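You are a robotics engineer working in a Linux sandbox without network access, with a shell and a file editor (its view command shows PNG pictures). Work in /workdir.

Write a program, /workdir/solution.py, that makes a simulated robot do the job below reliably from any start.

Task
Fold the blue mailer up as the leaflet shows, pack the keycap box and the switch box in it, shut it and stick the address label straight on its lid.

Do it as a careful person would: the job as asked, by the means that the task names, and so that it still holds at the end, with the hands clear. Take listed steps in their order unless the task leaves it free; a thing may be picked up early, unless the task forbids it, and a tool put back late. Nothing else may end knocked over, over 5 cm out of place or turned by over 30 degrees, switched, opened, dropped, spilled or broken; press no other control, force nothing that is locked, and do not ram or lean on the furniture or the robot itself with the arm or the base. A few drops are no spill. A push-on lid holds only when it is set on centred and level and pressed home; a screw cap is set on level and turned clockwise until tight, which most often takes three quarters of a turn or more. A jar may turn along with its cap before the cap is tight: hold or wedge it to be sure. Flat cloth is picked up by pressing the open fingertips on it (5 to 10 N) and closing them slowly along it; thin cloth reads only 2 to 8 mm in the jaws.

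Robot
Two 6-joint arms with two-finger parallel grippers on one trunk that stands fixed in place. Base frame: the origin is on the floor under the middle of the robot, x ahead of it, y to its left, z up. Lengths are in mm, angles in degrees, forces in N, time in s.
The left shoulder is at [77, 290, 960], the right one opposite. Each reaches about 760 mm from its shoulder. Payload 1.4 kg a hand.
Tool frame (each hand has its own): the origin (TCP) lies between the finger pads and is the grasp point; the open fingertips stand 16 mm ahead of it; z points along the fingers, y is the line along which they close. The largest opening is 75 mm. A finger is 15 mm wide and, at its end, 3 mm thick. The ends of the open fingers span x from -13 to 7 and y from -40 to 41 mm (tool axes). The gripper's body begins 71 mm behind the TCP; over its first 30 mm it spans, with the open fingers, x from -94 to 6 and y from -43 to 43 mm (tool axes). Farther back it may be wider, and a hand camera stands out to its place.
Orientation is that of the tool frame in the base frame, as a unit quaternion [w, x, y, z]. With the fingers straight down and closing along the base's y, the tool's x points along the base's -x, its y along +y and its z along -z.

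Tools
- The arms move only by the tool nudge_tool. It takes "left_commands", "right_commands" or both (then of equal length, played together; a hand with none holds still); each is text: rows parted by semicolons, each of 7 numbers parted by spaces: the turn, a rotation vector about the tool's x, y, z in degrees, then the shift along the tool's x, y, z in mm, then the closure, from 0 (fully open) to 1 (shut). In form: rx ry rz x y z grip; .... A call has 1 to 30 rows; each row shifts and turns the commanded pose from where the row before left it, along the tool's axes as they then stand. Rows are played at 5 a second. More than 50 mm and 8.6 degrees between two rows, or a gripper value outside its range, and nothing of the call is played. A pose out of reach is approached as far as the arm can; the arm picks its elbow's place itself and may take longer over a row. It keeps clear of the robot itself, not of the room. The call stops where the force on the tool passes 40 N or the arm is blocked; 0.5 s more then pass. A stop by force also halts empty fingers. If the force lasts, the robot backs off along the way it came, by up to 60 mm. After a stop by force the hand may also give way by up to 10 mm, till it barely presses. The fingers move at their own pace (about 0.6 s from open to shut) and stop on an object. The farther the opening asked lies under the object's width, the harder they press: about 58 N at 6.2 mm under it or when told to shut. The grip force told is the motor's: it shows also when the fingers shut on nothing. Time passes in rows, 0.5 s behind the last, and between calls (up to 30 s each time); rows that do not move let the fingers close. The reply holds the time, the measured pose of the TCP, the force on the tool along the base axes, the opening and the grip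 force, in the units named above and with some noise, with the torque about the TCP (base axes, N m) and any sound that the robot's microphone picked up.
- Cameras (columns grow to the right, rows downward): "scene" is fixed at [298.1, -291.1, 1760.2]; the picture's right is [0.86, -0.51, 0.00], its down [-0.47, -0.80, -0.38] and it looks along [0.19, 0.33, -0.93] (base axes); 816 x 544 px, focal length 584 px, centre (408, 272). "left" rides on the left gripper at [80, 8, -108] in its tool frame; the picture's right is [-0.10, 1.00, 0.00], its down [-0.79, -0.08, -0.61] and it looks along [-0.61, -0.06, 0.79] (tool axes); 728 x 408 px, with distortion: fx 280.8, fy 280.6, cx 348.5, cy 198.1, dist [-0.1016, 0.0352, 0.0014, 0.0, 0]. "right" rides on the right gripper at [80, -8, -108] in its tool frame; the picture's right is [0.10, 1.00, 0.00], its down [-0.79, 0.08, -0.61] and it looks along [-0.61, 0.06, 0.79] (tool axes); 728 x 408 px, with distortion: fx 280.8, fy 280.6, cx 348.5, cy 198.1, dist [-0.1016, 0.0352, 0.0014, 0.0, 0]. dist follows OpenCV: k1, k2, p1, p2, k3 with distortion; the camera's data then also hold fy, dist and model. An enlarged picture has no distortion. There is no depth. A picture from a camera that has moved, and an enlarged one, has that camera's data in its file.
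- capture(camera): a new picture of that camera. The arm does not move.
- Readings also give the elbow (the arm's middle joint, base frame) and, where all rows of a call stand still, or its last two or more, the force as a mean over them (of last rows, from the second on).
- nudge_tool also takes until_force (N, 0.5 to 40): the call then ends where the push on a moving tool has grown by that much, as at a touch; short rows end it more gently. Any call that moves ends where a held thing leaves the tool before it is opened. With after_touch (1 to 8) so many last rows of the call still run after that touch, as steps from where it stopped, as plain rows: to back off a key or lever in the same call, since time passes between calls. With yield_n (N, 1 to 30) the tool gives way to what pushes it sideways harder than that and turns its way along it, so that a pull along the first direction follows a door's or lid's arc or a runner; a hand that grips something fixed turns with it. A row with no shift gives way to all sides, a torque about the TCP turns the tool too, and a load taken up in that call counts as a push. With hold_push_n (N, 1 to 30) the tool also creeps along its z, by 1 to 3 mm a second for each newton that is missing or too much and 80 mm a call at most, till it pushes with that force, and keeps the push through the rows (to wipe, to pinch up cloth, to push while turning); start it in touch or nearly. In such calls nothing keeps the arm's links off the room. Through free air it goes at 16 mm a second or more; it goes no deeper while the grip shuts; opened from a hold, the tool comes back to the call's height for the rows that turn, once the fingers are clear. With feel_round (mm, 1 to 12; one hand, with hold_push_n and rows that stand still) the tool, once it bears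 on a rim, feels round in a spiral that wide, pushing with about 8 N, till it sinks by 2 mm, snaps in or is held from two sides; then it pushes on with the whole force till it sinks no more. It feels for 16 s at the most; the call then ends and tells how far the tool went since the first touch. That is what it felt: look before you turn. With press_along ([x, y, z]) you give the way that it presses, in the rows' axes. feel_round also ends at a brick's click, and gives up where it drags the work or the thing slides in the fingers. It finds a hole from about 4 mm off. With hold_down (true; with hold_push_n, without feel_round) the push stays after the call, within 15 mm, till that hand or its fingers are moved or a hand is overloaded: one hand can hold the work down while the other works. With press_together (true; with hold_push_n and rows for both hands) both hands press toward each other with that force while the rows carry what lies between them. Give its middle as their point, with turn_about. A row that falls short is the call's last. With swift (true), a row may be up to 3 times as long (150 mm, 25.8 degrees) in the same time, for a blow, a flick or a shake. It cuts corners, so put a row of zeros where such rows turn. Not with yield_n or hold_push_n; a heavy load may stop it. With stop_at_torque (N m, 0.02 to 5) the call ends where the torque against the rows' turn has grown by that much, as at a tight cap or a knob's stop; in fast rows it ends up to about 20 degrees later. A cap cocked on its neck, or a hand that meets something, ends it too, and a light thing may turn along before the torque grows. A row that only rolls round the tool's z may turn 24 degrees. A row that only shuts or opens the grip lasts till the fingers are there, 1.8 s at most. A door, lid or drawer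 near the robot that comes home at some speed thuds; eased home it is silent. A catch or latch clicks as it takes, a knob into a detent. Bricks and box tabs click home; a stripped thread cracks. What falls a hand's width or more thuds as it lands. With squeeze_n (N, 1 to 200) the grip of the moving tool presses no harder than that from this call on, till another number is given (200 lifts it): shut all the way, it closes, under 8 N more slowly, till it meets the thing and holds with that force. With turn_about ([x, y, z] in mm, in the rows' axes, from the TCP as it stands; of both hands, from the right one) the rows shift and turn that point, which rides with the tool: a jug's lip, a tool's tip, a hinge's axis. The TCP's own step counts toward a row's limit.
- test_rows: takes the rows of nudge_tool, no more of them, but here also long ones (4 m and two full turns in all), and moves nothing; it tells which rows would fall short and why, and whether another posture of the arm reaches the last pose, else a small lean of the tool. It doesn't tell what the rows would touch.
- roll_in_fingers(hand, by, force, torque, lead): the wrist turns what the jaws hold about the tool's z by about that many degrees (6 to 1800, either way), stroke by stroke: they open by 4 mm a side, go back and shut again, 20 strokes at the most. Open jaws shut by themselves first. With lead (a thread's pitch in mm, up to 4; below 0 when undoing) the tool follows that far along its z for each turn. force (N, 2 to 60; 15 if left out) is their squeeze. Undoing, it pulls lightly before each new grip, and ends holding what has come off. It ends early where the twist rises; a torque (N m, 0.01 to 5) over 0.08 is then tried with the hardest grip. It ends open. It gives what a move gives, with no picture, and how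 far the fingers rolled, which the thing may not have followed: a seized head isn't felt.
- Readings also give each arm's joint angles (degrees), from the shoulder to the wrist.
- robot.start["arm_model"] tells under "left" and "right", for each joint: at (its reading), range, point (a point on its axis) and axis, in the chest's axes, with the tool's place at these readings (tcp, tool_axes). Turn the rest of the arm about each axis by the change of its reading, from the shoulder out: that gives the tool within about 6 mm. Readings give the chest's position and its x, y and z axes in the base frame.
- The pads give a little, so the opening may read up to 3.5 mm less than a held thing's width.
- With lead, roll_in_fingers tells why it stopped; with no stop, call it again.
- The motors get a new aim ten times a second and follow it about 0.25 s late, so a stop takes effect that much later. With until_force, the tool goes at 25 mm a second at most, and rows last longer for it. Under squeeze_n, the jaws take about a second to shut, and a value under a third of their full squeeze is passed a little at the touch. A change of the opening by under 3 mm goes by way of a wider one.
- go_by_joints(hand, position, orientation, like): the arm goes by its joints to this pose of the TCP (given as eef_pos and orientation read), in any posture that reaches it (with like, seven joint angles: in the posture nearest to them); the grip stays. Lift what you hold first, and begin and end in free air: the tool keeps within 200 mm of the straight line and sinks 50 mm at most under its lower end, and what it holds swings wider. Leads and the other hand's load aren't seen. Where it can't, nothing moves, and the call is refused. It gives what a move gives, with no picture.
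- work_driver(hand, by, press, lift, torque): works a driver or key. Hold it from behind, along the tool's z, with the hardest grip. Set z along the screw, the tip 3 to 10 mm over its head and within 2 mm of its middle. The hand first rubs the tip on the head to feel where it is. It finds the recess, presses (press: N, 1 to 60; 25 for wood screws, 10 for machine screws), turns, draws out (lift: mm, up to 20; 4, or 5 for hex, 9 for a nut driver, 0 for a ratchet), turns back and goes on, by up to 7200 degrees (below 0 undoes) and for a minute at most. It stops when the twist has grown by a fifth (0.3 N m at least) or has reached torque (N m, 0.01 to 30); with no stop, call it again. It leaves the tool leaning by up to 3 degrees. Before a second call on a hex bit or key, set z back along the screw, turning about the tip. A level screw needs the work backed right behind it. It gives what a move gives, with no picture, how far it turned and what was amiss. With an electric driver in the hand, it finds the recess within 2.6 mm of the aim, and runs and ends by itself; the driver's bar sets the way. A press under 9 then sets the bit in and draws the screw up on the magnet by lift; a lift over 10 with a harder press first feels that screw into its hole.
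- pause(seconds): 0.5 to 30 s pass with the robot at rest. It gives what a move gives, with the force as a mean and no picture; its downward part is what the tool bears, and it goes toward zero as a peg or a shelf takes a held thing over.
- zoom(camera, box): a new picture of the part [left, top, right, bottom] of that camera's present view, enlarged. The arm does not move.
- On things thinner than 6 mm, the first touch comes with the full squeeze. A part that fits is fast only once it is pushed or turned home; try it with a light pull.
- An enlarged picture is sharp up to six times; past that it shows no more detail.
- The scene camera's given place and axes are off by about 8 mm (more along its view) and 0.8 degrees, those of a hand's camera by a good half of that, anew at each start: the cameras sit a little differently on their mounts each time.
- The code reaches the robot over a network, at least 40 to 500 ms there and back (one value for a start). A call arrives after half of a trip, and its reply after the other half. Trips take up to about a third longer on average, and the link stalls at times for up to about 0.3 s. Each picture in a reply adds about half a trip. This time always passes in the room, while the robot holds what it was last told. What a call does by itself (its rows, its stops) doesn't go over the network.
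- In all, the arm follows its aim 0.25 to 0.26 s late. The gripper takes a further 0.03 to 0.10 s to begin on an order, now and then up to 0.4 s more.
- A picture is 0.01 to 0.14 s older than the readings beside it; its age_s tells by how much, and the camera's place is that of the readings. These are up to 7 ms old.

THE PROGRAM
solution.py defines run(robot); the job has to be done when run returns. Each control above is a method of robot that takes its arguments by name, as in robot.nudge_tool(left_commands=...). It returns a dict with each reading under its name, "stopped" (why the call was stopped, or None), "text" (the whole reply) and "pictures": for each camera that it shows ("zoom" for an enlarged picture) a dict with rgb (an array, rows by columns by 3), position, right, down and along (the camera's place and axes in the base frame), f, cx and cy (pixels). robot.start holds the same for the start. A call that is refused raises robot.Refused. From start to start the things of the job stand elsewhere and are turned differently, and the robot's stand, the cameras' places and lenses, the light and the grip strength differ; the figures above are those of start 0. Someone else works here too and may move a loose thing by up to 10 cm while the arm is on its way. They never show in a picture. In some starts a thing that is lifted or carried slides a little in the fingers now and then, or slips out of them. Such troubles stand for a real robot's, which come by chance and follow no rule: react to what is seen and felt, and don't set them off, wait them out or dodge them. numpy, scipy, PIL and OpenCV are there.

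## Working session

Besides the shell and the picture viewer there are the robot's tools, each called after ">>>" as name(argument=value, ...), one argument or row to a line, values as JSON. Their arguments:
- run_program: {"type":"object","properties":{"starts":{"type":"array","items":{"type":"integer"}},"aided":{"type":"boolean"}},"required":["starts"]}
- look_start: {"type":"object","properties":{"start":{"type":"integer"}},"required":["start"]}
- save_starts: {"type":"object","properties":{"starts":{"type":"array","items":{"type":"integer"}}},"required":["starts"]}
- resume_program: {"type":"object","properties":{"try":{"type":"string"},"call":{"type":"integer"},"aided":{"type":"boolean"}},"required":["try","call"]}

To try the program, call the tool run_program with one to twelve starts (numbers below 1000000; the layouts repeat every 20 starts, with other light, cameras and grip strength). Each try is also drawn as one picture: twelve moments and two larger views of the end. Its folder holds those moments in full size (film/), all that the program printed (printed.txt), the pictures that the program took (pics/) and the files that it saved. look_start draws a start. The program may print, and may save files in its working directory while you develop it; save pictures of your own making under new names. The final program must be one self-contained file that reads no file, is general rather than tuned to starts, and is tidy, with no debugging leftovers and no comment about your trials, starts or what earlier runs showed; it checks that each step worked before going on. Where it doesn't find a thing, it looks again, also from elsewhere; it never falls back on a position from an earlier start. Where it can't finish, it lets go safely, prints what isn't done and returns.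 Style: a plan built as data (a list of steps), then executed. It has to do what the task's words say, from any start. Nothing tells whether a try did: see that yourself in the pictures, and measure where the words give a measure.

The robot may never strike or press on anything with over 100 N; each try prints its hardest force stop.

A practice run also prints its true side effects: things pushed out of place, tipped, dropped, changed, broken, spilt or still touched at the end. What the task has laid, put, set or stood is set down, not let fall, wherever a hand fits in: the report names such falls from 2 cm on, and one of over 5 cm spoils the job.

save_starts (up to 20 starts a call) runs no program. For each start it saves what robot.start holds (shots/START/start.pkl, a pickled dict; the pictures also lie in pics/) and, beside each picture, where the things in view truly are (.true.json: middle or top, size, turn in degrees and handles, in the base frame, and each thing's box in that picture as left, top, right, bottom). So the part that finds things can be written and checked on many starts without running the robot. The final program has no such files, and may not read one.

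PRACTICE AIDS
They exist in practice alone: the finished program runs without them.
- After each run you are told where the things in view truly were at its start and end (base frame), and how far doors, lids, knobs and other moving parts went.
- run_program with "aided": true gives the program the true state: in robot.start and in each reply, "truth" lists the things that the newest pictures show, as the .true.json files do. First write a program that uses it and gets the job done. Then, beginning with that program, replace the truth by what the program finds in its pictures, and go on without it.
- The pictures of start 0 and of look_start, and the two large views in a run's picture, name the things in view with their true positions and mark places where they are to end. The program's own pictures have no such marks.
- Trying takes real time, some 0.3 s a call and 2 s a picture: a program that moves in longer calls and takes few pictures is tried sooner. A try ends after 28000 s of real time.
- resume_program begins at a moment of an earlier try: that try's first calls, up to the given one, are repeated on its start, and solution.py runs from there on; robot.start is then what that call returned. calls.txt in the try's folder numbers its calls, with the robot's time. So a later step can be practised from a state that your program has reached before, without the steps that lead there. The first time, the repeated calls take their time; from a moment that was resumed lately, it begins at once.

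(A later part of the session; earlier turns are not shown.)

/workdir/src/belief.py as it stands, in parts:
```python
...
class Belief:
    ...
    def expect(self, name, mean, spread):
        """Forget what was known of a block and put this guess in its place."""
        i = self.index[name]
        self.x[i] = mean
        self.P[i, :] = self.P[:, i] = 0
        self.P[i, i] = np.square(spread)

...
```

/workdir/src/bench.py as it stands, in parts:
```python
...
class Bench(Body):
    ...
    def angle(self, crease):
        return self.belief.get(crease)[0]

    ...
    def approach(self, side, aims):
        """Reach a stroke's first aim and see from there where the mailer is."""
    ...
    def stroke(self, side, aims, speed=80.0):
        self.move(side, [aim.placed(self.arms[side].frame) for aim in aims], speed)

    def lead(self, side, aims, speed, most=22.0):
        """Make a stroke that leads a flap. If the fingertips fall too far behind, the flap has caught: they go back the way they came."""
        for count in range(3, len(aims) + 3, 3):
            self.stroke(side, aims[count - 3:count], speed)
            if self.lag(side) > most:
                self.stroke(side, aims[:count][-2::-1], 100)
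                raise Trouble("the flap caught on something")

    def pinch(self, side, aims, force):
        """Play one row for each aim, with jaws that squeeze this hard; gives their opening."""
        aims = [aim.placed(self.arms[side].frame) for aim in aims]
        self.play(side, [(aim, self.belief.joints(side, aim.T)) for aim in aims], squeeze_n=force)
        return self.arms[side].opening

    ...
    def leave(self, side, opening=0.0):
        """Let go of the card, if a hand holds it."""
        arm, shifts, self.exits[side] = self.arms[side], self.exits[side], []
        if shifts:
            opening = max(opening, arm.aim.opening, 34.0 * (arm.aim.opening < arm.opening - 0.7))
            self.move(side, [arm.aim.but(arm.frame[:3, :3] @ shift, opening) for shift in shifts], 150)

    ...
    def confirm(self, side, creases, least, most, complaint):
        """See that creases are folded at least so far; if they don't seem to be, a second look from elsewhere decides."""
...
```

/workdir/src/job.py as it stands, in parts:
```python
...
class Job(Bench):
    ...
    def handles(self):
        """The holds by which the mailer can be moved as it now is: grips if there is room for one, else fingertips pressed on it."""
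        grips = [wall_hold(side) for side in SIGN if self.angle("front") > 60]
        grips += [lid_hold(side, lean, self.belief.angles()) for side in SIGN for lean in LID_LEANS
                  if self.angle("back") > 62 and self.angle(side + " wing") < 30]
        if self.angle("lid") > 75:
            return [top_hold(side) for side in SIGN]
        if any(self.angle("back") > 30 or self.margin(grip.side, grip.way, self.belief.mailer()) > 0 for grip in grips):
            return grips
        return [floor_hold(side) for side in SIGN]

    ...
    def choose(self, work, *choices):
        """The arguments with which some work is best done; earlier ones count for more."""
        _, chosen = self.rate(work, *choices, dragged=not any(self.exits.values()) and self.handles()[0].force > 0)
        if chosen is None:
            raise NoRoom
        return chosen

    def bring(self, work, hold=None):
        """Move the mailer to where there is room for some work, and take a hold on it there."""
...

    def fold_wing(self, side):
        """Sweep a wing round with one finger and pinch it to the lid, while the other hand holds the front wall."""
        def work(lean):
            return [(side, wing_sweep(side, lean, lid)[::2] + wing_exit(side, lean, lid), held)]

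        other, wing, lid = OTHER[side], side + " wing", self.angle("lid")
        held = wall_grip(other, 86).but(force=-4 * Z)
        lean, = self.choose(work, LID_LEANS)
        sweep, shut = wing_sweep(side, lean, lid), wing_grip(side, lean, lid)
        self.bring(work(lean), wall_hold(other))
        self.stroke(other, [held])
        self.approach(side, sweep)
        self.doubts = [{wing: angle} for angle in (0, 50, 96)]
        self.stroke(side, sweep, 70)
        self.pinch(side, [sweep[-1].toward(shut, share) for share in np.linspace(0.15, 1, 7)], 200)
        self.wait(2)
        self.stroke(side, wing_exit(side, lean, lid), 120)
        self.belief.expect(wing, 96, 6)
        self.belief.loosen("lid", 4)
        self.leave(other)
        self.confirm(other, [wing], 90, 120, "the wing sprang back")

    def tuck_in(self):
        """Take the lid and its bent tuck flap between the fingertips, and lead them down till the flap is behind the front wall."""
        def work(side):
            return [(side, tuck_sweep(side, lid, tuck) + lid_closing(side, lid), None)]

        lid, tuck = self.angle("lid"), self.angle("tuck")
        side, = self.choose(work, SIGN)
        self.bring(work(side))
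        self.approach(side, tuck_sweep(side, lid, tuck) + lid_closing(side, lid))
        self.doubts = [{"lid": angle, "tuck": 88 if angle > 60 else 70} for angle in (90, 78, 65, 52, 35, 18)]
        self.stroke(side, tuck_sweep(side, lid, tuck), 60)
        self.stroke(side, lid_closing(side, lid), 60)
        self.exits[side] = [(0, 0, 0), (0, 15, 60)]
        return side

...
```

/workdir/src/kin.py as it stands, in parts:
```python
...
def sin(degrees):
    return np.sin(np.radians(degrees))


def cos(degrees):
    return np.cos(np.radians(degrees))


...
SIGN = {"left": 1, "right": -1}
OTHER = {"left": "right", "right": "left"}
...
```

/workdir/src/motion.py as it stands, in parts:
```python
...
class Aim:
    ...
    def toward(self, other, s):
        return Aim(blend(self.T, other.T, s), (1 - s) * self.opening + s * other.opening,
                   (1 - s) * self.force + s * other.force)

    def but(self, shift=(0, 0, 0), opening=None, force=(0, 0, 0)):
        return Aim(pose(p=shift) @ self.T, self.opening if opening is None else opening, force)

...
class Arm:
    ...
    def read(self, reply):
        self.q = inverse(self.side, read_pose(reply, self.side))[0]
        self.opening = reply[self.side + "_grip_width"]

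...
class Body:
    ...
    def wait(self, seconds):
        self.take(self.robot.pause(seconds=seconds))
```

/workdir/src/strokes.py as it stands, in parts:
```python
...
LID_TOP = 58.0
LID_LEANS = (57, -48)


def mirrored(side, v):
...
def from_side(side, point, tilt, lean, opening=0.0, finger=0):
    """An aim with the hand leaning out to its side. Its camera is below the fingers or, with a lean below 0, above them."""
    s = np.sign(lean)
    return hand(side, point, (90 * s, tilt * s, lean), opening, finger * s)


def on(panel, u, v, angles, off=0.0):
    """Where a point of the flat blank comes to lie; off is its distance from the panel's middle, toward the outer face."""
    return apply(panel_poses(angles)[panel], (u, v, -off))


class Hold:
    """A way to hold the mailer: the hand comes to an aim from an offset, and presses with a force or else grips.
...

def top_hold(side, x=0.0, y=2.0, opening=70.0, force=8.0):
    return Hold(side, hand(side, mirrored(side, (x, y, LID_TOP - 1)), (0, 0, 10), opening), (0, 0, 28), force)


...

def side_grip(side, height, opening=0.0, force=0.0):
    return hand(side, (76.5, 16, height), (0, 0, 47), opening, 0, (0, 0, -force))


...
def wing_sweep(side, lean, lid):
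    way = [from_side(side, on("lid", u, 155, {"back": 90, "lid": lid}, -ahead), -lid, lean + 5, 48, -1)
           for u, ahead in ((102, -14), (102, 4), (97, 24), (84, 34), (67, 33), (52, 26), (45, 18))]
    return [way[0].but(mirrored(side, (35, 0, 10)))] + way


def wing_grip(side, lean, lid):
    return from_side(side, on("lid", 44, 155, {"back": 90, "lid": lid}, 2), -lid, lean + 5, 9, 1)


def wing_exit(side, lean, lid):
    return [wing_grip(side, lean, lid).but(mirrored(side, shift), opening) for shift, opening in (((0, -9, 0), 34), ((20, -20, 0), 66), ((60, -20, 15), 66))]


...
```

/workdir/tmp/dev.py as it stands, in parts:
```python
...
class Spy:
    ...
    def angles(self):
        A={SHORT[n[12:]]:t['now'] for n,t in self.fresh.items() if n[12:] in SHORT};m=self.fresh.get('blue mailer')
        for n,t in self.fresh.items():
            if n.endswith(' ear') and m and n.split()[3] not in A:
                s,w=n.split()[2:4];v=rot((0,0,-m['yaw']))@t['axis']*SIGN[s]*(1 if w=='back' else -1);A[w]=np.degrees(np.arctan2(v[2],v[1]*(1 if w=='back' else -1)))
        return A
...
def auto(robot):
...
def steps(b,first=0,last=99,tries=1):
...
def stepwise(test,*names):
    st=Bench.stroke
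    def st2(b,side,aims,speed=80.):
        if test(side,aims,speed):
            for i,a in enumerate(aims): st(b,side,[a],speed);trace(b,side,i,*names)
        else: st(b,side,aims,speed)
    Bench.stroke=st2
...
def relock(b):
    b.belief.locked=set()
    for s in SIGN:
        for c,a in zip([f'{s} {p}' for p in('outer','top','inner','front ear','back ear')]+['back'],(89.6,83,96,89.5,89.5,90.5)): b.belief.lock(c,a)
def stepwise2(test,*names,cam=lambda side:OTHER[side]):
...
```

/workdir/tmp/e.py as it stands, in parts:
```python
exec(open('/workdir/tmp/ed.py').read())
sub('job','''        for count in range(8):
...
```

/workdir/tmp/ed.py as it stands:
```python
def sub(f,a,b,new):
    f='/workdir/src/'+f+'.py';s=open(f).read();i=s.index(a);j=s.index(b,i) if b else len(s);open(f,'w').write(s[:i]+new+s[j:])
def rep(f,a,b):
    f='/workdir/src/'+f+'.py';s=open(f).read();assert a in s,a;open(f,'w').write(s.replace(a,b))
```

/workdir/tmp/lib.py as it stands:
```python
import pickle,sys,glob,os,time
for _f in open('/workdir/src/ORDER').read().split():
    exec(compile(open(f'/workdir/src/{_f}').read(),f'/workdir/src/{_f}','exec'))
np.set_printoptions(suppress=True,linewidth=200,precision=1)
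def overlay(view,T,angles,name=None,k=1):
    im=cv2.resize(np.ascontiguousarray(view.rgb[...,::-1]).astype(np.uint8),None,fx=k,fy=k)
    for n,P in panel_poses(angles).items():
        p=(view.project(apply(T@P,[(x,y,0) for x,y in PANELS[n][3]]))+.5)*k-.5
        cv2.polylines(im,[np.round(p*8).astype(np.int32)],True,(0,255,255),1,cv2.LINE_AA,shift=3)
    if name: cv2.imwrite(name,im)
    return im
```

View /workdir/tmp/a.png

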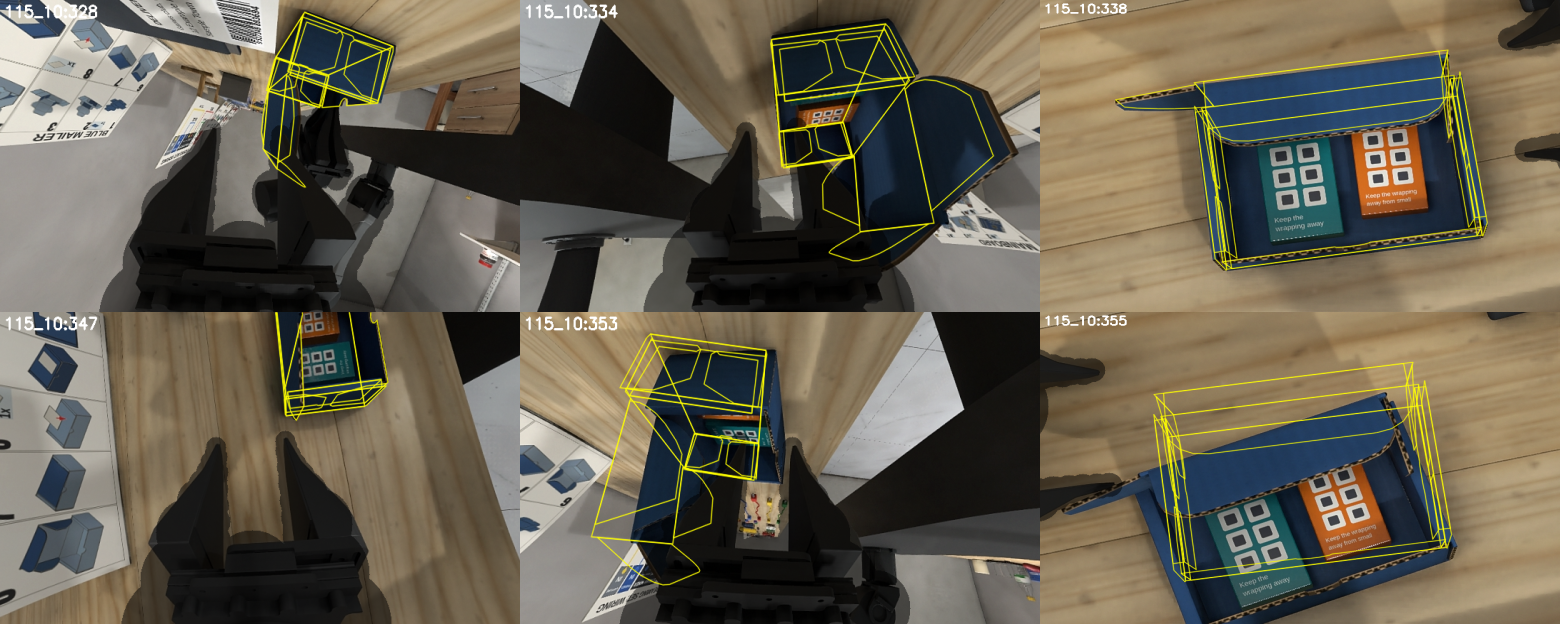

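```bash
cd /workdir && cat > tmp/r.py <<'EOF'
def run(robot):
    global LID_LEANS
    b,i=auto(robot);relock(b)
    steps(b,15,15,1)
    stepwise2(lambda side,aims,speed: speed in(70,120),'lid','tuck','left wing','front')
    LID_LEANS=(-48,)
    steps(b,17,17,1)
EOF
./mk tmp/r.py
```

```text
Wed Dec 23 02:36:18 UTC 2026
```

>>> resume_program(
  try="108_start10",
  call=301,
  aided=true,
)

```text
start 10: the program ran to its end; ended at 689 s after 53 calls; force stops 0; side effects: none; picture: runs/116_start10/film.png
truly, at the start (base frame, mm): blue mailer middle [302.0, 50.0, 741.0], turned -88.0 degrees; keycap box middle [575.0, 260.0, 748.0], turned -105.0 degrees; blue mailer inside top [306.0, 50.0, 743.0], turned -88.0 degrees; switch box middle [386.0, -183.0, 748.0], turned -41.0 degrees; address label middle [466.0, -133.0, 815.0], turned -86.0 degrees; blue mailer left back ear middle [377.0, 151.0, 741.0], turned to 0.0 degrees (shut 90.0, open 0.0); blue mailer left wall top middle [298.0, 191.0, 741.0], turned to -0.0 degrees (shut 90.0, open 0.0); blue mailer left outer wall middle [299.0, 159.0, 741.0], turned to -0.0 degrees (shut 90.0, open 0.0); blue mailer left inner wall middle [297.0, 222.0, 741.0], turned to -0.0 degrees (shut 90.0, open 0.0); blue mailer right inner wall middle [307.0, -121.0, 741.0], turned to -0.0 degrees (shut 90.0, open 0.0); blue mailer right wall top middle [306.0, -90.0, 741.0], turned to -0.0 degrees (shut 90.0, open 0.0); label feeder middle [509.0, -130.0, 777.0], turned -86.0 degrees; blue mailer left lid wing middle [456.0, 145.0, 741.0], turned to 0.0 degrees (shut 90.0, open 0.0); blue mailer right outer wall middle [305.0, -59.0, 741.0], turned to -0.0 degrees (shut 90.0, open 0.0);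 blue mailer right back ear middle [383.0, -46.0, 741.0], turned to 0.0 degrees (shut 90.0, open 0.0); blue mailer left front ear middle [222.0, 147.0, 741.0], turned to -0.0 degrees (shut 90.0, open 0.0)
truly, at the end (base frame, mm): blue mailer middle [361.0, 66.0, 741.0], turned -95.0 degrees; keycap box middle [365.0, 93.0, 751.0], turned -95.0 degrees; blue mailer inside top [365.0, 66.0, 743.0], turned -95.0 degrees; switch box middle [365.0, 34.0, 751.0], turned -95.0 degrees; address label middle [466.0, -133.0, 815.0], turned -86.0 degrees; blue mailer left lid wing middle [392.0, 130.0, 845.0], turned to 95.9 degrees (shut 90.0, open 0.0); blue mailer left wall top middle [368.0, 143.0, 799.0], turned to 83.3 degrees (shut 90.0, open 0.0); blue mailer left outer wall middle [368.0, 146.0, 770.0], turned to 89.5 degrees (shut 90.0, open 0.0); blue mailer left inner wall middle [368.0, 139.0, 772.0], turned to 95.9 degrees (shut 90.0, open 0.0); blue mailer left front ear middle [338.0, 146.0, 770.0], turned to 89.4 degrees (shut 90.0, open 0.0); blue mailer tuck flap middle [379.0, 64.0, 907.0], turned to 54.7 degrees (shut 90.0, open 0.0); blue mailer lid middle [406.0, 62.0, 847.0], turned to 8.0 degrees (shut 90.0, open 0.0); blue mailer back wall middle [412.0, 61.0, 770.0], turned to 88.9 degrees (shut 90.0, open 0.0); blue mailer front wall middle [308.0, 71.0, 770.0], turned to 85.9 degrees (shut 90.0, open 0.0); blue mailer right wall top middle [353.0, -11.0, 799.0], turned to 83.3 degrees (shut 90.0, open 0.0); blue mailer right lid wing middle [398.0, -28.0, 847.0], turned to 0.5 degrees (shut 90.0, open 0.0)
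truly, parts that move: blue mailer left back ear turns from 90 (shut) to 0 (open) degrees: 0 at the start, 0 to 89.5 on the way, 89.4 at the end; blue mailer left wall top turns from 90 (shut) to 0 (open) degrees: -0 at the start, -0 to 83.5 on the way, 83.3 at the end; blue mailer left outer wall turns from 90 (shut) to 0 (open) degrees: -0 at the start, -0 to 89.7 on the way, 89.5 at the end; blue mailer left inner wall turns from 90 (shut) to 0 (open) degrees: -0 at the start, -0 to 96.2 on the way, 95.9 at the end; blue mailer right inner wall turns from 90 (shut) to 0 (open) degrees: -0 at the start, -0 to 96 on the way, 96 at the end; blue mailer right wall top turns from 90 (shut) to 0 (open) degrees: -0 at the start, -0 to 83.6 on the way, 83.3 at the end; blue mailer left lid wing turns from 90 (shut) to 0 (open) degrees: 0 at the start, -0.3 to 167.9 on the way, 95.9 at the end; blue mailer right outer wall turns from 90 (shut) to 0 (open) degrees: -0 at the start, -0 to 89.5 on the way, 89.5 at the end
```

```bash
cd /workdir && ./show 15;  RAW=1 C=4 W=390 python3 tmp/lk.py 116_10:329-360
```

```text
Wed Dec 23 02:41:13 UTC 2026
=== runs/116_start10
## 15 fold the tuck flap over call 301 t 611.5 cpu 0
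   chose (-48,'right')
  304 l 69-0 375,68,-97 err 6,2,0 back=90/86 lid=-2/3 LI=96/96 RI=96
     left pinch 309 aim -56,48,109 is -55,43,106 lag [ 0.2  0.6 -0.5  0.4  0.1  0.1] w 1.9 F 2,0,0
   site 375,68,-97 16
  311 s 166-9 364,69,-97 err 6,2,-0 lid=20/19 tuck=3/4
  317 l 71-4 364,69,-96 err 7,2,0 lid=10/8 tuck=62/58
## 16 DONE call 317 t 641.5 cpu 2
## 17 fold the left wing in call 317 t 641.5 cpu 2
   chose (-48,)
  319 r 109-5 364,69,-95 err 2,3,-0 tuck=60/59
     right pinch 321 aim 42,-53,30 is 41,-52,30 lag [ 0.2  0.6 -0.4 -0.3  0.2  0.3] w 2.5 F -1,-1,1
   site 364,69,-95 16
  324 l 55-2 365,66,-96 err 4,0,-1 
   326 0 aim -137,80,120 is -137,77,121 w 48.4 lid=7 tuck=-99 LW=-0 front=86 361,66,741 -95.0 0
   328 1 aim -102,80,110 is -103,77,110 w 48.3 lid=7 tuck=-99 LW=1 front=86 361,66,741 -95.0 0
   330 2 aim -102,62,107 is -104,64,107 w 48.3 lid=12 tuck=-99 LW=10 front=86 361,66,742 -95.0 0
   332 3 aim -97,42,104 is -100,53,108 w 48.1 lid=-99 tuck=-99 LW=15 front=88 361,66,743 -95.0 2
   334 4 aim -84,32,102 is -95,44,105 w 48.1 lid=16 tuck=-99 LW=38 front=88 361,66,743 -95.0 2
   336 5 aim -67,33,102 is -72,33,99 w 48.3 lid=8 tuck=-99 LW=95 front=87 361,66,743 -95.0 1
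   338 6 aim -52,40,103 is -55,35,101 w 48.3 lid=5 tuck=55 LW=120 front=86 361,66,741 -95.0 0
   340 7 aim -45,48,105 is -47,42,101 w 48.3 lid=4 tuck=55 LW=135 front=86 361,66,741 -95.0 0
     left pinch 341 aim -44,40,103 is -46,42,102 lag [ 0.4 -0.4  0.2  0.4 -0.2  0.6] w 8.5 F 4,3,-2
   344 0 aim -44,31,103 is -46,32,100 w 34.3 lid=10 tuck=55 LW=132 front=86 361,66,742 -95.0 0
   346 1 aim -64,20,103 is -63,18,102 w 66.0 lid=8 tuck=-99 LW=96 front=86 361,66,741 -95.0 0
   348 2 aim -104,20,118 is -103,18,118 w 66.0 lid=-99 tuck=-99 LW=96 front=86 361,66,742 -95.0 0
  350 r 152-5 366,68,-96 err 5,2,-1 lid=5 LW=84/96
  352 r UNSEEN 155-16 366,68,-96 err 5,2,-1 LW=84/96
  354 s 202-11 367,68,-96 err 6,2,-1 tuck=55/55 LW=98/96
## 18 DONE call 354 t 688.1 cpu 5
```

View /workdir/tmp/a.png

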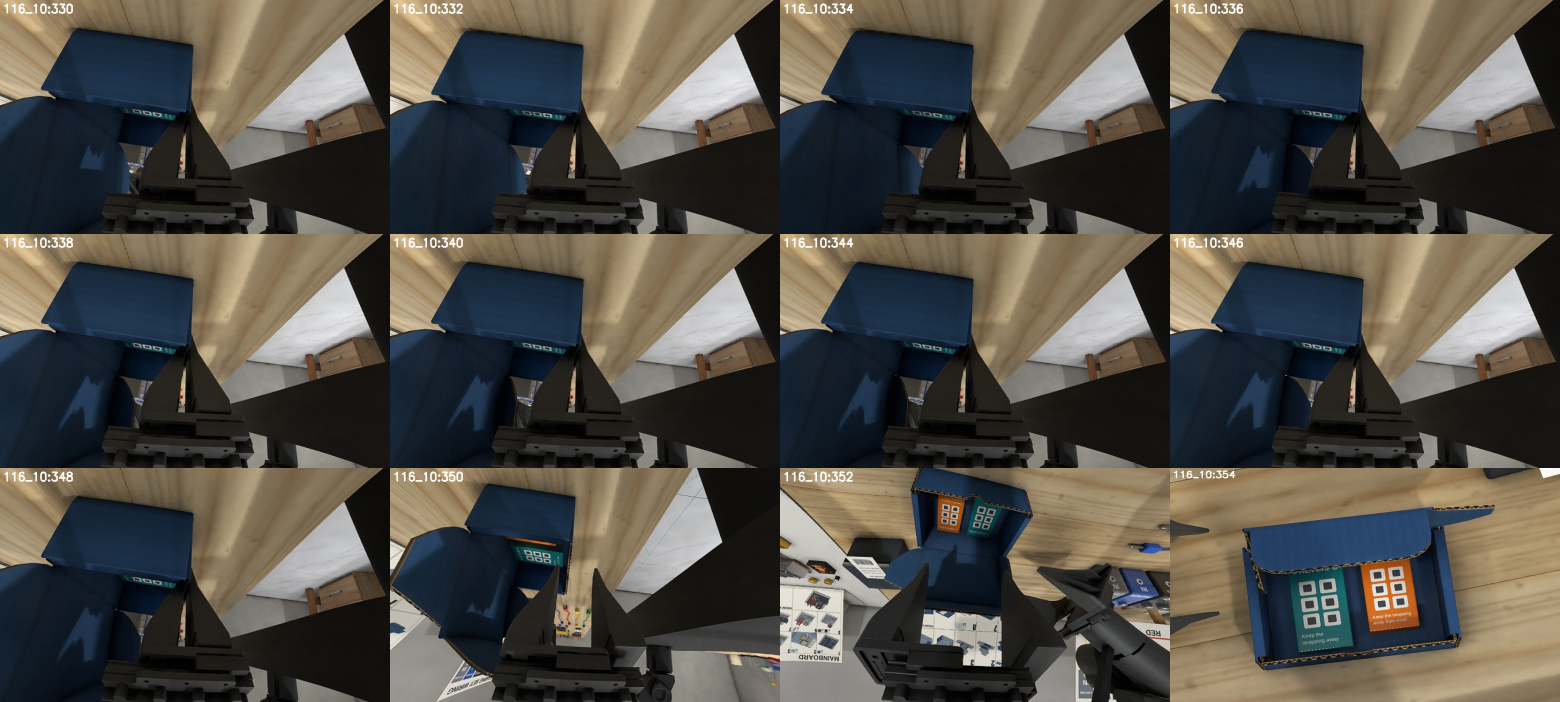

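```bash
cd /workdir && python3 - <<'EOF'
exec(open('tmp/ed.py').read())
rep('strokes','''def top_hold(''','''def tuck_end_hold(side, lean, angles):
    slope = angles["lid"] + angles["tuck"]
    return Hold(side, tuck_grip(side, lean, angles["lid"], angles["tuck"], 36), (50, -20 * sin(slope), 20 * cos(slope)))


def top_hold(''')
rep('strokes','''def side_grip(''','''def tuck_grip(side, lean, lid, tuck, opening=0.0):
    return from_side(side, on("tuck", 48, 229, {"back": 90, "lid": lid, "tuck": tuck}), -lid - tuck, lean, opening)


def side_grip(''')
sub('job','    def fold_wing(','    def tuck_in(','''    def fold_wing(self, side):
        """Sweep a wing round and pinch it to the lid. The other hand keeps the lid back, so that the wing clears the side wall."""
        def held(lean):
            return tuck_grip(other, lean, -5, self.angle("tuck")).but(force=-1.5 * Z)

        def work(lean, other_lean):
            return [(side, wing_sweep(side, lean, -5)[::2] + wing_exit(side, lean, -5), held(other_lean)),
                    (other, [held(other_lean)] + tuck_end_hold(other, other_lean, self.belief.angles()).way, None)]

        other, wing = OTHER[side], side + " wing"
        lean, other_lean = self.choose(work, LID_LEANS, LID_LEANS + (30, -20))
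        sweep, shut = wing_sweep(side, lean, -5), wing_grip(side, lean, -5)
        self.bring(work(lean, other_lean), tuck_end_hold(other, other_lean, self.belief.angles()))
        self.stroke(other, [held(other_lean)])
        self.belief.expect("lid", -4, 3)
        self.approach(side, sweep)
        self.doubts = [{"lid": 6, wing: angle} for angle in (0, 50, 96)]
        self.lead(side, sweep, 70)
        self.pinch(side, [sweep[-1].toward(shut, share) for share in np.linspace(0.15, 1, 7)], 200)
        self.wait(1.5)
        self.stroke(side, wing_exit(side, lean, -5), 120)
        self.leave(other)
        self.belief.expect(wing, 95, 6)
        self.belief.expect("lid", 6, 4)
        self.confirm(other, [wing], 84, 120, "the wing sprang back")

''')
rep('job','''        if self.angle("lid") > 75:
            return [top''','''        grips += [tuck_end_hold(side, lean, self.belief.angles()) for side in SIGN for lean in TUCK_LEANS
                  if "back" in self.belief.locked and self.angle("lid") < 30 < self.angle("tuck")]
        if self.angle("lid") > 75:
            return [top''')
rep('job','LID_LEANS + (30, -20)','TUCK_LEANS')
rep('strokes','LID_LEANS = (57, -48)\n','LID_LEANS = (57, -48)\nTUCK_LEANS = (57, -48, 30, -20)\n')
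EOF
cat > tmp/r.py <<'EOF'
def run(robot):
    b,i=auto(robot);relock(b)
    stepwise(lambda side,aims,speed: speed==60,'lid','tuck','left wing','right wing','front')
    steps(b,i,18,1)
EOF
./mk tmp/r.py
```

```text
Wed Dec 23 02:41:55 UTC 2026
```

>>> resume_program(
  try="108_start10",
  call=301,
  aided=true,
)

```text
start 10: the program ran to its end; ended at 781 s after 101 calls; force stops 0; side effects: none; picture: runs/117_start10/film.png
truly, at the start (base frame, mm): blue mailer middle [302.0, 50.0, 741.0], turned -88.0 degrees; keycap box middle [575.0, 260.0, 748.0], turned -105.0 degrees; blue mailer inside top [306.0, 50.0, 743.0], turned -88.0 degrees; switch box middle [386.0, -183.0, 748.0], turned -41.0 degrees; address label middle [466.0, -133.0, 815.0], turned -86.0 degrees; blue mailer left back ear middle [377.0, 151.0, 741.0], turned to 0.0 degrees (shut 90.0, open 0.0); blue mailer left wall top middle [298.0, 191.0, 741.0], turned to -0.0 degrees (shut 90.0, open 0.0); blue mailer left outer wall middle [299.0, 159.0, 741.0], turned to -0.0 degrees (shut 90.0, open 0.0); blue mailer left inner wall middle [297.0, 222.0, 741.0], turned to -0.0 degrees (shut 90.0, open 0.0); blue mailer right inner wall middle [307.0, -121.0, 741.0], turned to -0.0 degrees (shut 90.0, open 0.0); blue mailer right wall top middle [306.0, -90.0, 741.0], turned to -0.0 degrees (shut 90.0, open 0.0); label feeder middle [509.0, -130.0, 777.0], turned -86.0 degrees; blue mailer left lid wing middle [456.0, 145.0, 741.0], turned to 0.0 degrees (shut 90.0, open 0.0); blue mailer right outer wall middle [305.0, -59.0, 741.0], turned to -0.0 degrees (shut 90.0, open 0.0); blue mailer right back ear middle [383.0, -46.0, 741.0], turned to 0.0 degrees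 (shut 90.0, open 0.0); blue mailer left front ear middle [222.0, 147.0, 741.0], turned to -0.0 degrees (shut 90.0, open 0.0)
truly, at the end (base frame, mm): blue mailer middle [352.0, 68.0, 741.0], turned -70.0 degrees; switch box middle [371.0, 44.0, 751.0], turned -71.0 degrees; address label middle [466.0, -133.0, 815.0], turned -86.0 degrees; blue mailer lid middle [352.0, 68.0, 796.0], turned to 91.4 degrees (shut 90.0, open 0.0); blue mailer left wall top middle [325.0, 140.0, 799.0], turned to 83.0 degrees (shut 90.0, open 0.0); blue mailer tuck flap middle [307.0, 51.0, 769.0], turned to 88.0 degrees (shut 90.0, open 0.0); blue mailer front wall middle [301.0, 49.0, 769.0], turned to 82.7 degrees (shut 90.0, open 0.0); blue mailer left lid wing middle [330.0, 131.0, 776.0], turned to 94.6 degrees (shut 90.0, open 0.0); blue mailer left front ear middle [295.0, 129.0, 771.0], turned to 89.4 degrees (shut 90.0, open 0.0); blue mailer left inner wall middle [327.0, 137.0, 772.0], turned to 96.2 degrees (shut 90.0, open 0.0); blue mailer left outer wall middle [324.0, 143.0, 770.0], turned to 89.5 degrees (shut 90.0, open 0.0); blue mailer right wall top middle [379.0, -5.0, 799.0], turned to 83.4 degrees (shut 90.0, open 0.0); blue mailer back wall middle [399.0, 85.0, 770.0], turned to 91.3 degrees (shut 90.0, open 0.0); blue mailer right lid wing middle [376.0, 5.0, 776.0], turned to 94.9 degrees (shut 90.0, open 0.0); blue mailer right inner wall middle [378.0, -1.0, 772.0], turned to 95.8 degrees (shut 90.0, open 0.0); blue mailer right front ear middle [349.0, -16.0, 771.0], turned to 89.4 degrees (shut 90.0, open 0.0)
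truly, parts that move: blue mailer left back ear turns from 90 (shut) to 0 (open) degrees: 0 at the start, 0 to 89.4 on the way, 89.4 at the end; blue mailer left wall top turns from 90 (shut) to 0 (open) degrees: -0 at the start, -0 to 83.2 on the way, 83 at the end; blue mailer left outer wall turns from 90 (shut) to 0 (open) degrees: -0 at the start, -0 to 89.5 on the way, 89.5 at the end; blue mailer left inner wall turns from 90 (shut) to 0 (open) degrees: -0 at the start, -0 to 96.2 on the way, 96.2 at the end; blue mailer right inner wall turns from 90 (shut) to 0 (open) degrees: -0 at the start, -0 to 95.8 on the way, 95.8 at the end; blue mailer right wall top turns from 90 (shut) to 0 (open) degrees: -0 at the start, -0 to 83.6 on the way, 83.4 at the end; blue mailer left lid wing turns from 90 (shut) to 0 (open) degrees: 0 at the start, -0.6 to 168.1 on the way, 94.6 at the end; blue mailer right outer wall turns from 90 (shut) to 0 (open) degrees: -0 at the start, -0 to 89.5 on the way, 89.5 at the end
```

```bash
cd /workdir && ./show 15
```

```text
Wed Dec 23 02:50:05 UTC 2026
=== runs/117_start10
## 15 fold the tuck flap over call 301 t 611.5 cpu 1
   chose (-48,'right')
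  304 l 72-0 375,67,-97 err 6,1,0 back=90/86 lid=-2/3 LI=96/96 RI=96
     left pinch 309 aim -56,48,109 is -55,48,110 lag [ 0.1  0.2 -0.5 -0.3 -0.2  0.6] w 2.2 F 1,0,-0
   site 375,67,-97 16
  311 s 177-5 367,70,-97 err 4,3,-0 lid=20/19
  317 l 77-4 368,70,-95 err 8,3,1 lid=11/8 tuck=61/57
## 16 fold the right wing in call 317 t 642.4 cpu 2
   chose (57,-48)
  319 l 106-3 367,71,-96 err 7,4,0 tuck=62/57
     left pinch 322 aim -48,9,160 is -48,9,159 lag [ 0.3 -0.1 -0.5  0.2  0.6  0.3] w 2.3 F -1,0,1
   site 365,55,-103 16
  325 s 217-9 365,54,-103 err 6,1,-0 
  328 r 52-8 365,54,-103 err 4,3,-0 TILT 7 lid=-3/6 tuck=60/54
     right pinch 332 aim 44,52,105 is 47,50,97 lag [ 0.4 -1.4  0.1 -0.5  0.4  0.5] w 7.9 F 3,0,-2
  336 l UNSEEN 94-9 368,56,-107 err 6,2,0 lid=5/5 tuck=57/53 RW=95/95
  337 s 208-9 368,56,-107 err 6,2,-0 tuck=52/53
## 17 fold the left wing in call 337 t 677.5 cpu 5
   chose (57,57)
  339 r 105-0 367,56,-107 err 5,2,-0 
     right pinch 344 aim 48,18,166 is 47,17,167 lag [ 0.  -0.4  0.   0.1 -0.   0.1] w 2.1 F -0,-0,1
   site 380,70,-85 16
  347 s 163-4 384,69,-85 err 5,2,-0 lid=9/7
  350 l 42-5 384,69,-85 err 5,-0,-0 TILT 6 front=85/91 lid=-5/5 tuck=50/44
     left pinch 354 aim -44,52,105 is -50,52,97 lag [ 0.6 -1.   0.3 -0.8 -1.   1.3] w 8.1 F 4,3,-2
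  358 r 87-0 387,67,-85 err 6,0,-0 lid=7/5 tuck=50/46 LW=95/95
## 18 shut the lid call 358 t 716.6 cpu 7
   chose ('left',)
  360 l 143-6 386,67,-85 err 5,0,0 tuck=46/46
     left pinch 365 aim -42,-53,30 is -45,-56,27 lag [ 0.1 -0.2 -0.3  0.7  0.1 -0. ] w 2.2 F 1,-1,-1
   site 365,70,-70 16
  368 s 127-3 361,71,-70 err 5,3,-0 LW=99/95
  371 l 43-0 361,71,-70 err 5,3,-0 LW=99/95
   373 0 aim -15,48,221 is -16,46,222 w 55.7 lid=5 tuck=46 LW=95 RW=95 front=86 356,68,741 -70.0 0
   375 1 aim -15,48,181 is -15,46,182 w 55.7 lid=5 tuck=46 LW=95 RW=95 front=86 356,68,741 -70.0 0
   377 2 aim -15,30,153 is -17,25,151 w 56.1 lid=10 tuck=70 LW=95 RW=95 front=86 356,68,741 -70.0 0
   379 3 aim -15,29,134 is -17,25,134 w 56.1 lid=10 tuck=94 LW=95 RW=95 front=86 356,68,741 -70.0 0
   381 4 aim -15,26,126 is -17,20,129 w 41.6 lid=13 tuck=105 LW=95 RW=95 front=86 356,68,741 -70.0 0
   383 0 aim -15,7,114 is -17,-1,114 w 40.2 lid=29 tuck=114 LW=95 RW=95 front=86 355,68,741 -70.0 0
   385 1 aim -15,-5,103 is -17,-13,100 w 40.3 lid=43 tuck=114 LW=95 RW=95 front=86 355,68,741 -70.0 0
   387 2 aim -15,-13,90 is -18,-18,88 w 40.3 lid=53 tuck=118 LW=95 RW=95 front=86 355,68,741 -70.0 0
   389 3 aim -15,-18,78 is -17,-23,75 w 40.3 lid=63 tuck=118 LW=95 RW=95 front=86 355,68,741 -70.0 0
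   391 4 aim -15,-21,66 is -17,-26,63 w 40.2 lid=73 tuck=117 LW=95 RW=95 front=86 355,69,741 -70.0 0
   393 5 aim -15,-29,70 is -19,-30,68 w 47.3 lid=72 tuck=98 LW=95 RW=95 front=83 353,68,741 -70.0 0
   395 6 aim -15,-36,75 is -19,-33,74 w 57.7 lid=72 tuck=98 LW=95 RW=95 front=83 351,68,741 -70.0 0
   397 7 aim -15,-44,64 is -18,-38,63 w 69.5 lid=90 tuck=89 LW=95 RW=95 front=83 352,68,741 -70.0 0
   399 8 aim -15,-44,62 is -18,-38,62 w 69.5 lid=91 tuck=88 LW=95 RW=95 front=83 352,68,741 -70.0 0
  402 l 71-8 357,71,-70 err 5,3,0 lid=85/91 tuck=88/88 LW=99/95
## 19 DONE call 402 t 780.8 cpu 14
```

```bash
cd /workdir && FIT=1 C=2 W=780 python3 tmp/lk.py 117_10:402,328; cat src/find.py
```

```text
# ---------------------------------------------------------------- finding things

BOXES = {"keycap box": ((46, 86, 17), is_teal), "switch box": ((42, 76, 17), is_orange)}
LABEL = (56, 80)
FEEDER = (120, 118, 75)
LABEL_TO_FEEDER = 43.0
WORKSPACE = (440.0, 10.0, -90.0)
TABLE_Z = 740.0


def standing(site, height=CARD / 2):
    """The level pose over the table at a site (x, y and yaw), or at each of a stack of sites."""
    site = np.asarray(site, float)
    return pose(Rotation.from_rotvec(np.radians(site * Z)).as_matrix(), site * (1, 1, 0) + (TABLE_Z + height) * Z)


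def site_of(T):
    return np.array([T[0, 3], T[1, 3], np.degrees(np.arctan2(T[1, 0], T[0, 0]))])


def rectangle(width, depth, y=0.0, z=0.0):
    return np.array([(-1, -1, 0), (1, -1, 0), (1, 1, 0), (-1, 1, 0)]) * (width / 2, depth / 2, 0) + (0, y, z)


def cuboid(size):
    """The corners of a box that hangs below its frame's origin."""
    return np.r_[rectangle(*size[:2]), rectangle(*size[:2], z=-size[2])]


def plan_view(view, T, half, cell):
    """The picture redrawn on the xy plane of a pose in the camera (rows along y, columns along x), and where it is open."""
    y, x = np.mgrid[-half:half + 1, -half:half + 1] * cell
    points = apply(T, np.stack([x, y, 0 * x], -1))
    pixels = view.project(points)
    pixels[points[..., 2] < 0.45 * np.linalg.norm(points, axis=-1)] = -10
    return view.sample(pixels), view.shows(pixels)


def white_balance(view):
    """The gains that give the table its standard colour in a camera's pictures."""
    image, shown = plan_view(view, inv(view.told) @ standing(WORKSPACE), 55, 5.0)
    wood = image[shown & is_wood(image)]
    return WOOD / np.median(wood, 0) if len(wood) > 100 else np.ones(3)


def search(view, camera, guess, evidence, shapes, span, turns, cell, rim, ground=None):
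    """Slide and turn a thing in the plane of a guessed pose till it best matches the picture.

    evidence(rgb) is above 0 on the thing and below 0 off it; it is weighed on the shapes and on a rim or ground round them.
    Gives the pose and the match, which is 1 at best.
    """
    eye = apply(inv(guess), camera[:3, 3])

    def seen(shape, turn):
        points = shape @ rot((0, 0, turn)).T
        return (eye + (points - eye) * eye[2] / (eye[2] - points[:, 2:]))[:, :2] / cell

    everything = np.concatenate(shapes + ([] if ground is None else [ground]))
    width, slack = int(rim / cell + 0.5), int(span / cell)
    size = int(max(np.abs(seen(everything, turn)).max() for turn in turns)) + width + 1
    image, shown = plan_view(view, inv(camera) @ guess, size + slack, cell)
    weights = (evidence(image) * shown).astype(np.float32)
    best = (-np.inf,)
    for turn in turns:
        inside = np.zeros((2 * size + 1, 2 * size + 1), np.float32)
        for shape in shapes:
            cv2.fillConvexPoly(inside, cv2.convexHull(np.int32((seen(shape, turn) + size) * 16)), 1.0, shift=4)
        around = cv2.dilate(inside, np.ones((2 * width + 1, 2 * width + 1)))
        if ground is not None:
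            cv2.fillConvexPoly(around, np.int32(seen(ground, turn) + size), 1.0)
        around = np.maximum(around - inside, 0)
        match = cv2.matchTemplate(weights, (inside / inside.sum() - around / around.sum()) / 2, cv2.TM_CCORR)
        row, column = np.unravel_index(match.argmax(), match.shape)
        best = max(best, (match.max(), (column - slack) * cell, (row - slack) * cell, turn))
    return guess @ pose(rot((0, 0, best[3])), (best[1], best[2], 0)), best[0]


def refine(view, camera, guess, evidence, shapes):
    return search(view, camera, guess, evidence, shapes, 10, np.arange(-7, 8), 0.7, 5)


def find_mailer(view, camera, guess, angles, span, turns):
    shapes = [apply(P, EDGES[name][0]) for name, P in panel_poses(angles).items()]
    return search(view, camera, guess, lambda rgb: 1.0 * is_blue(rgb) - is_wood(rgb), shapes, span, turns, 5.0, 15)


def find_box(view, camera, guess, name, span):
    """The pose of a box's top and the match."""
    size, coloured = BOXES[name]

    def evidence(rgb):
        mask = coloured(rgb).astype(np.uint8)
        for contour in cv2.findContours(mask, cv2.RETR_EXTERNAL, cv2.CHAIN_APPROX_SIMPLE)[0]:
            cv2.fillConvexPoly(mask, cv2.convexHull(contour), 1)
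        return 2.0 * mask - 1

    rough = search(view, camera, guess, evidence, [cuboid(size)], span, np.arange(-90, 90, 7.5), 3.0, 9)[0]
    return refine(view, camera, rough, evidence, [cuboid(size)])


def find_label(view, camera, guess, span, turns, on_feeder=False):
    """The pose of the label and the match."""
    ground = rectangle(*FEEDER[:2], y=LABEL_TO_FEEDER) if on_feeder else None

    def paper(rgb):
        return np.where(is_white(rgb), 1.0, np.where(is_wood(rgb), -0.5, -1.0))

    def shine(rgb):
        return np.log(cv2.morphologyEx(rgb.min(-1), cv2.MORPH_CLOSE, np.ones((7, 7))) / WOOD[2] + 0.5)

    rough, match = search(view, camera, guess, paper, [rectangle(*LABEL)], span, turns, 3.0, 9, ground)
    return refine(view, camera, rough, lambda rgb: shine(rgb) - 0.5, [rectangle(*LABEL)])[0], match


def find_fingertip(view, near, up):
    """The pixel of a dark fingertip's apex in front of blue card, near a guess; None if it isn't plain."""
    scale = view.focal[0] / 150
    across = np.array([-up[1], up[0]])
    along, aside = np.arange(-22, 14, 0.1), np.arange(-18, 18, 0.1)
    pixels = near + scale * (along[:, None, None] * up + aside[None, :, None] * across)
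    patch = cv2.GaussianBlur(view.sample(pixels), (0, 0), 1.5)
    blueness = patch[..., 2] - patch[..., 0]
    finger = chroma(patch)[0] < 0.62 * np.median(chroma(patch[-100:])[0])
    _, blobs = cv2.connectedComponents(cv2.morphologyEx(finger.astype(np.uint8), cv2.MORPH_OPEN, np.ones((7, 7))))
    roots = blobs[0][blobs[0] > 0]
    if not len(roots) or np.median(blueness[-100:]) < 15:
        return None
    rows, columns = np.nonzero(blobs == np.bincount(roots).argmax())
    end = rows > rows.max() - 15
    if rows.max() > len(along) - 10 or np.ptp(columns[end]) > 50:
        return None
    return pixels[rows.max(), int(round(columns[end].mean()))]
```

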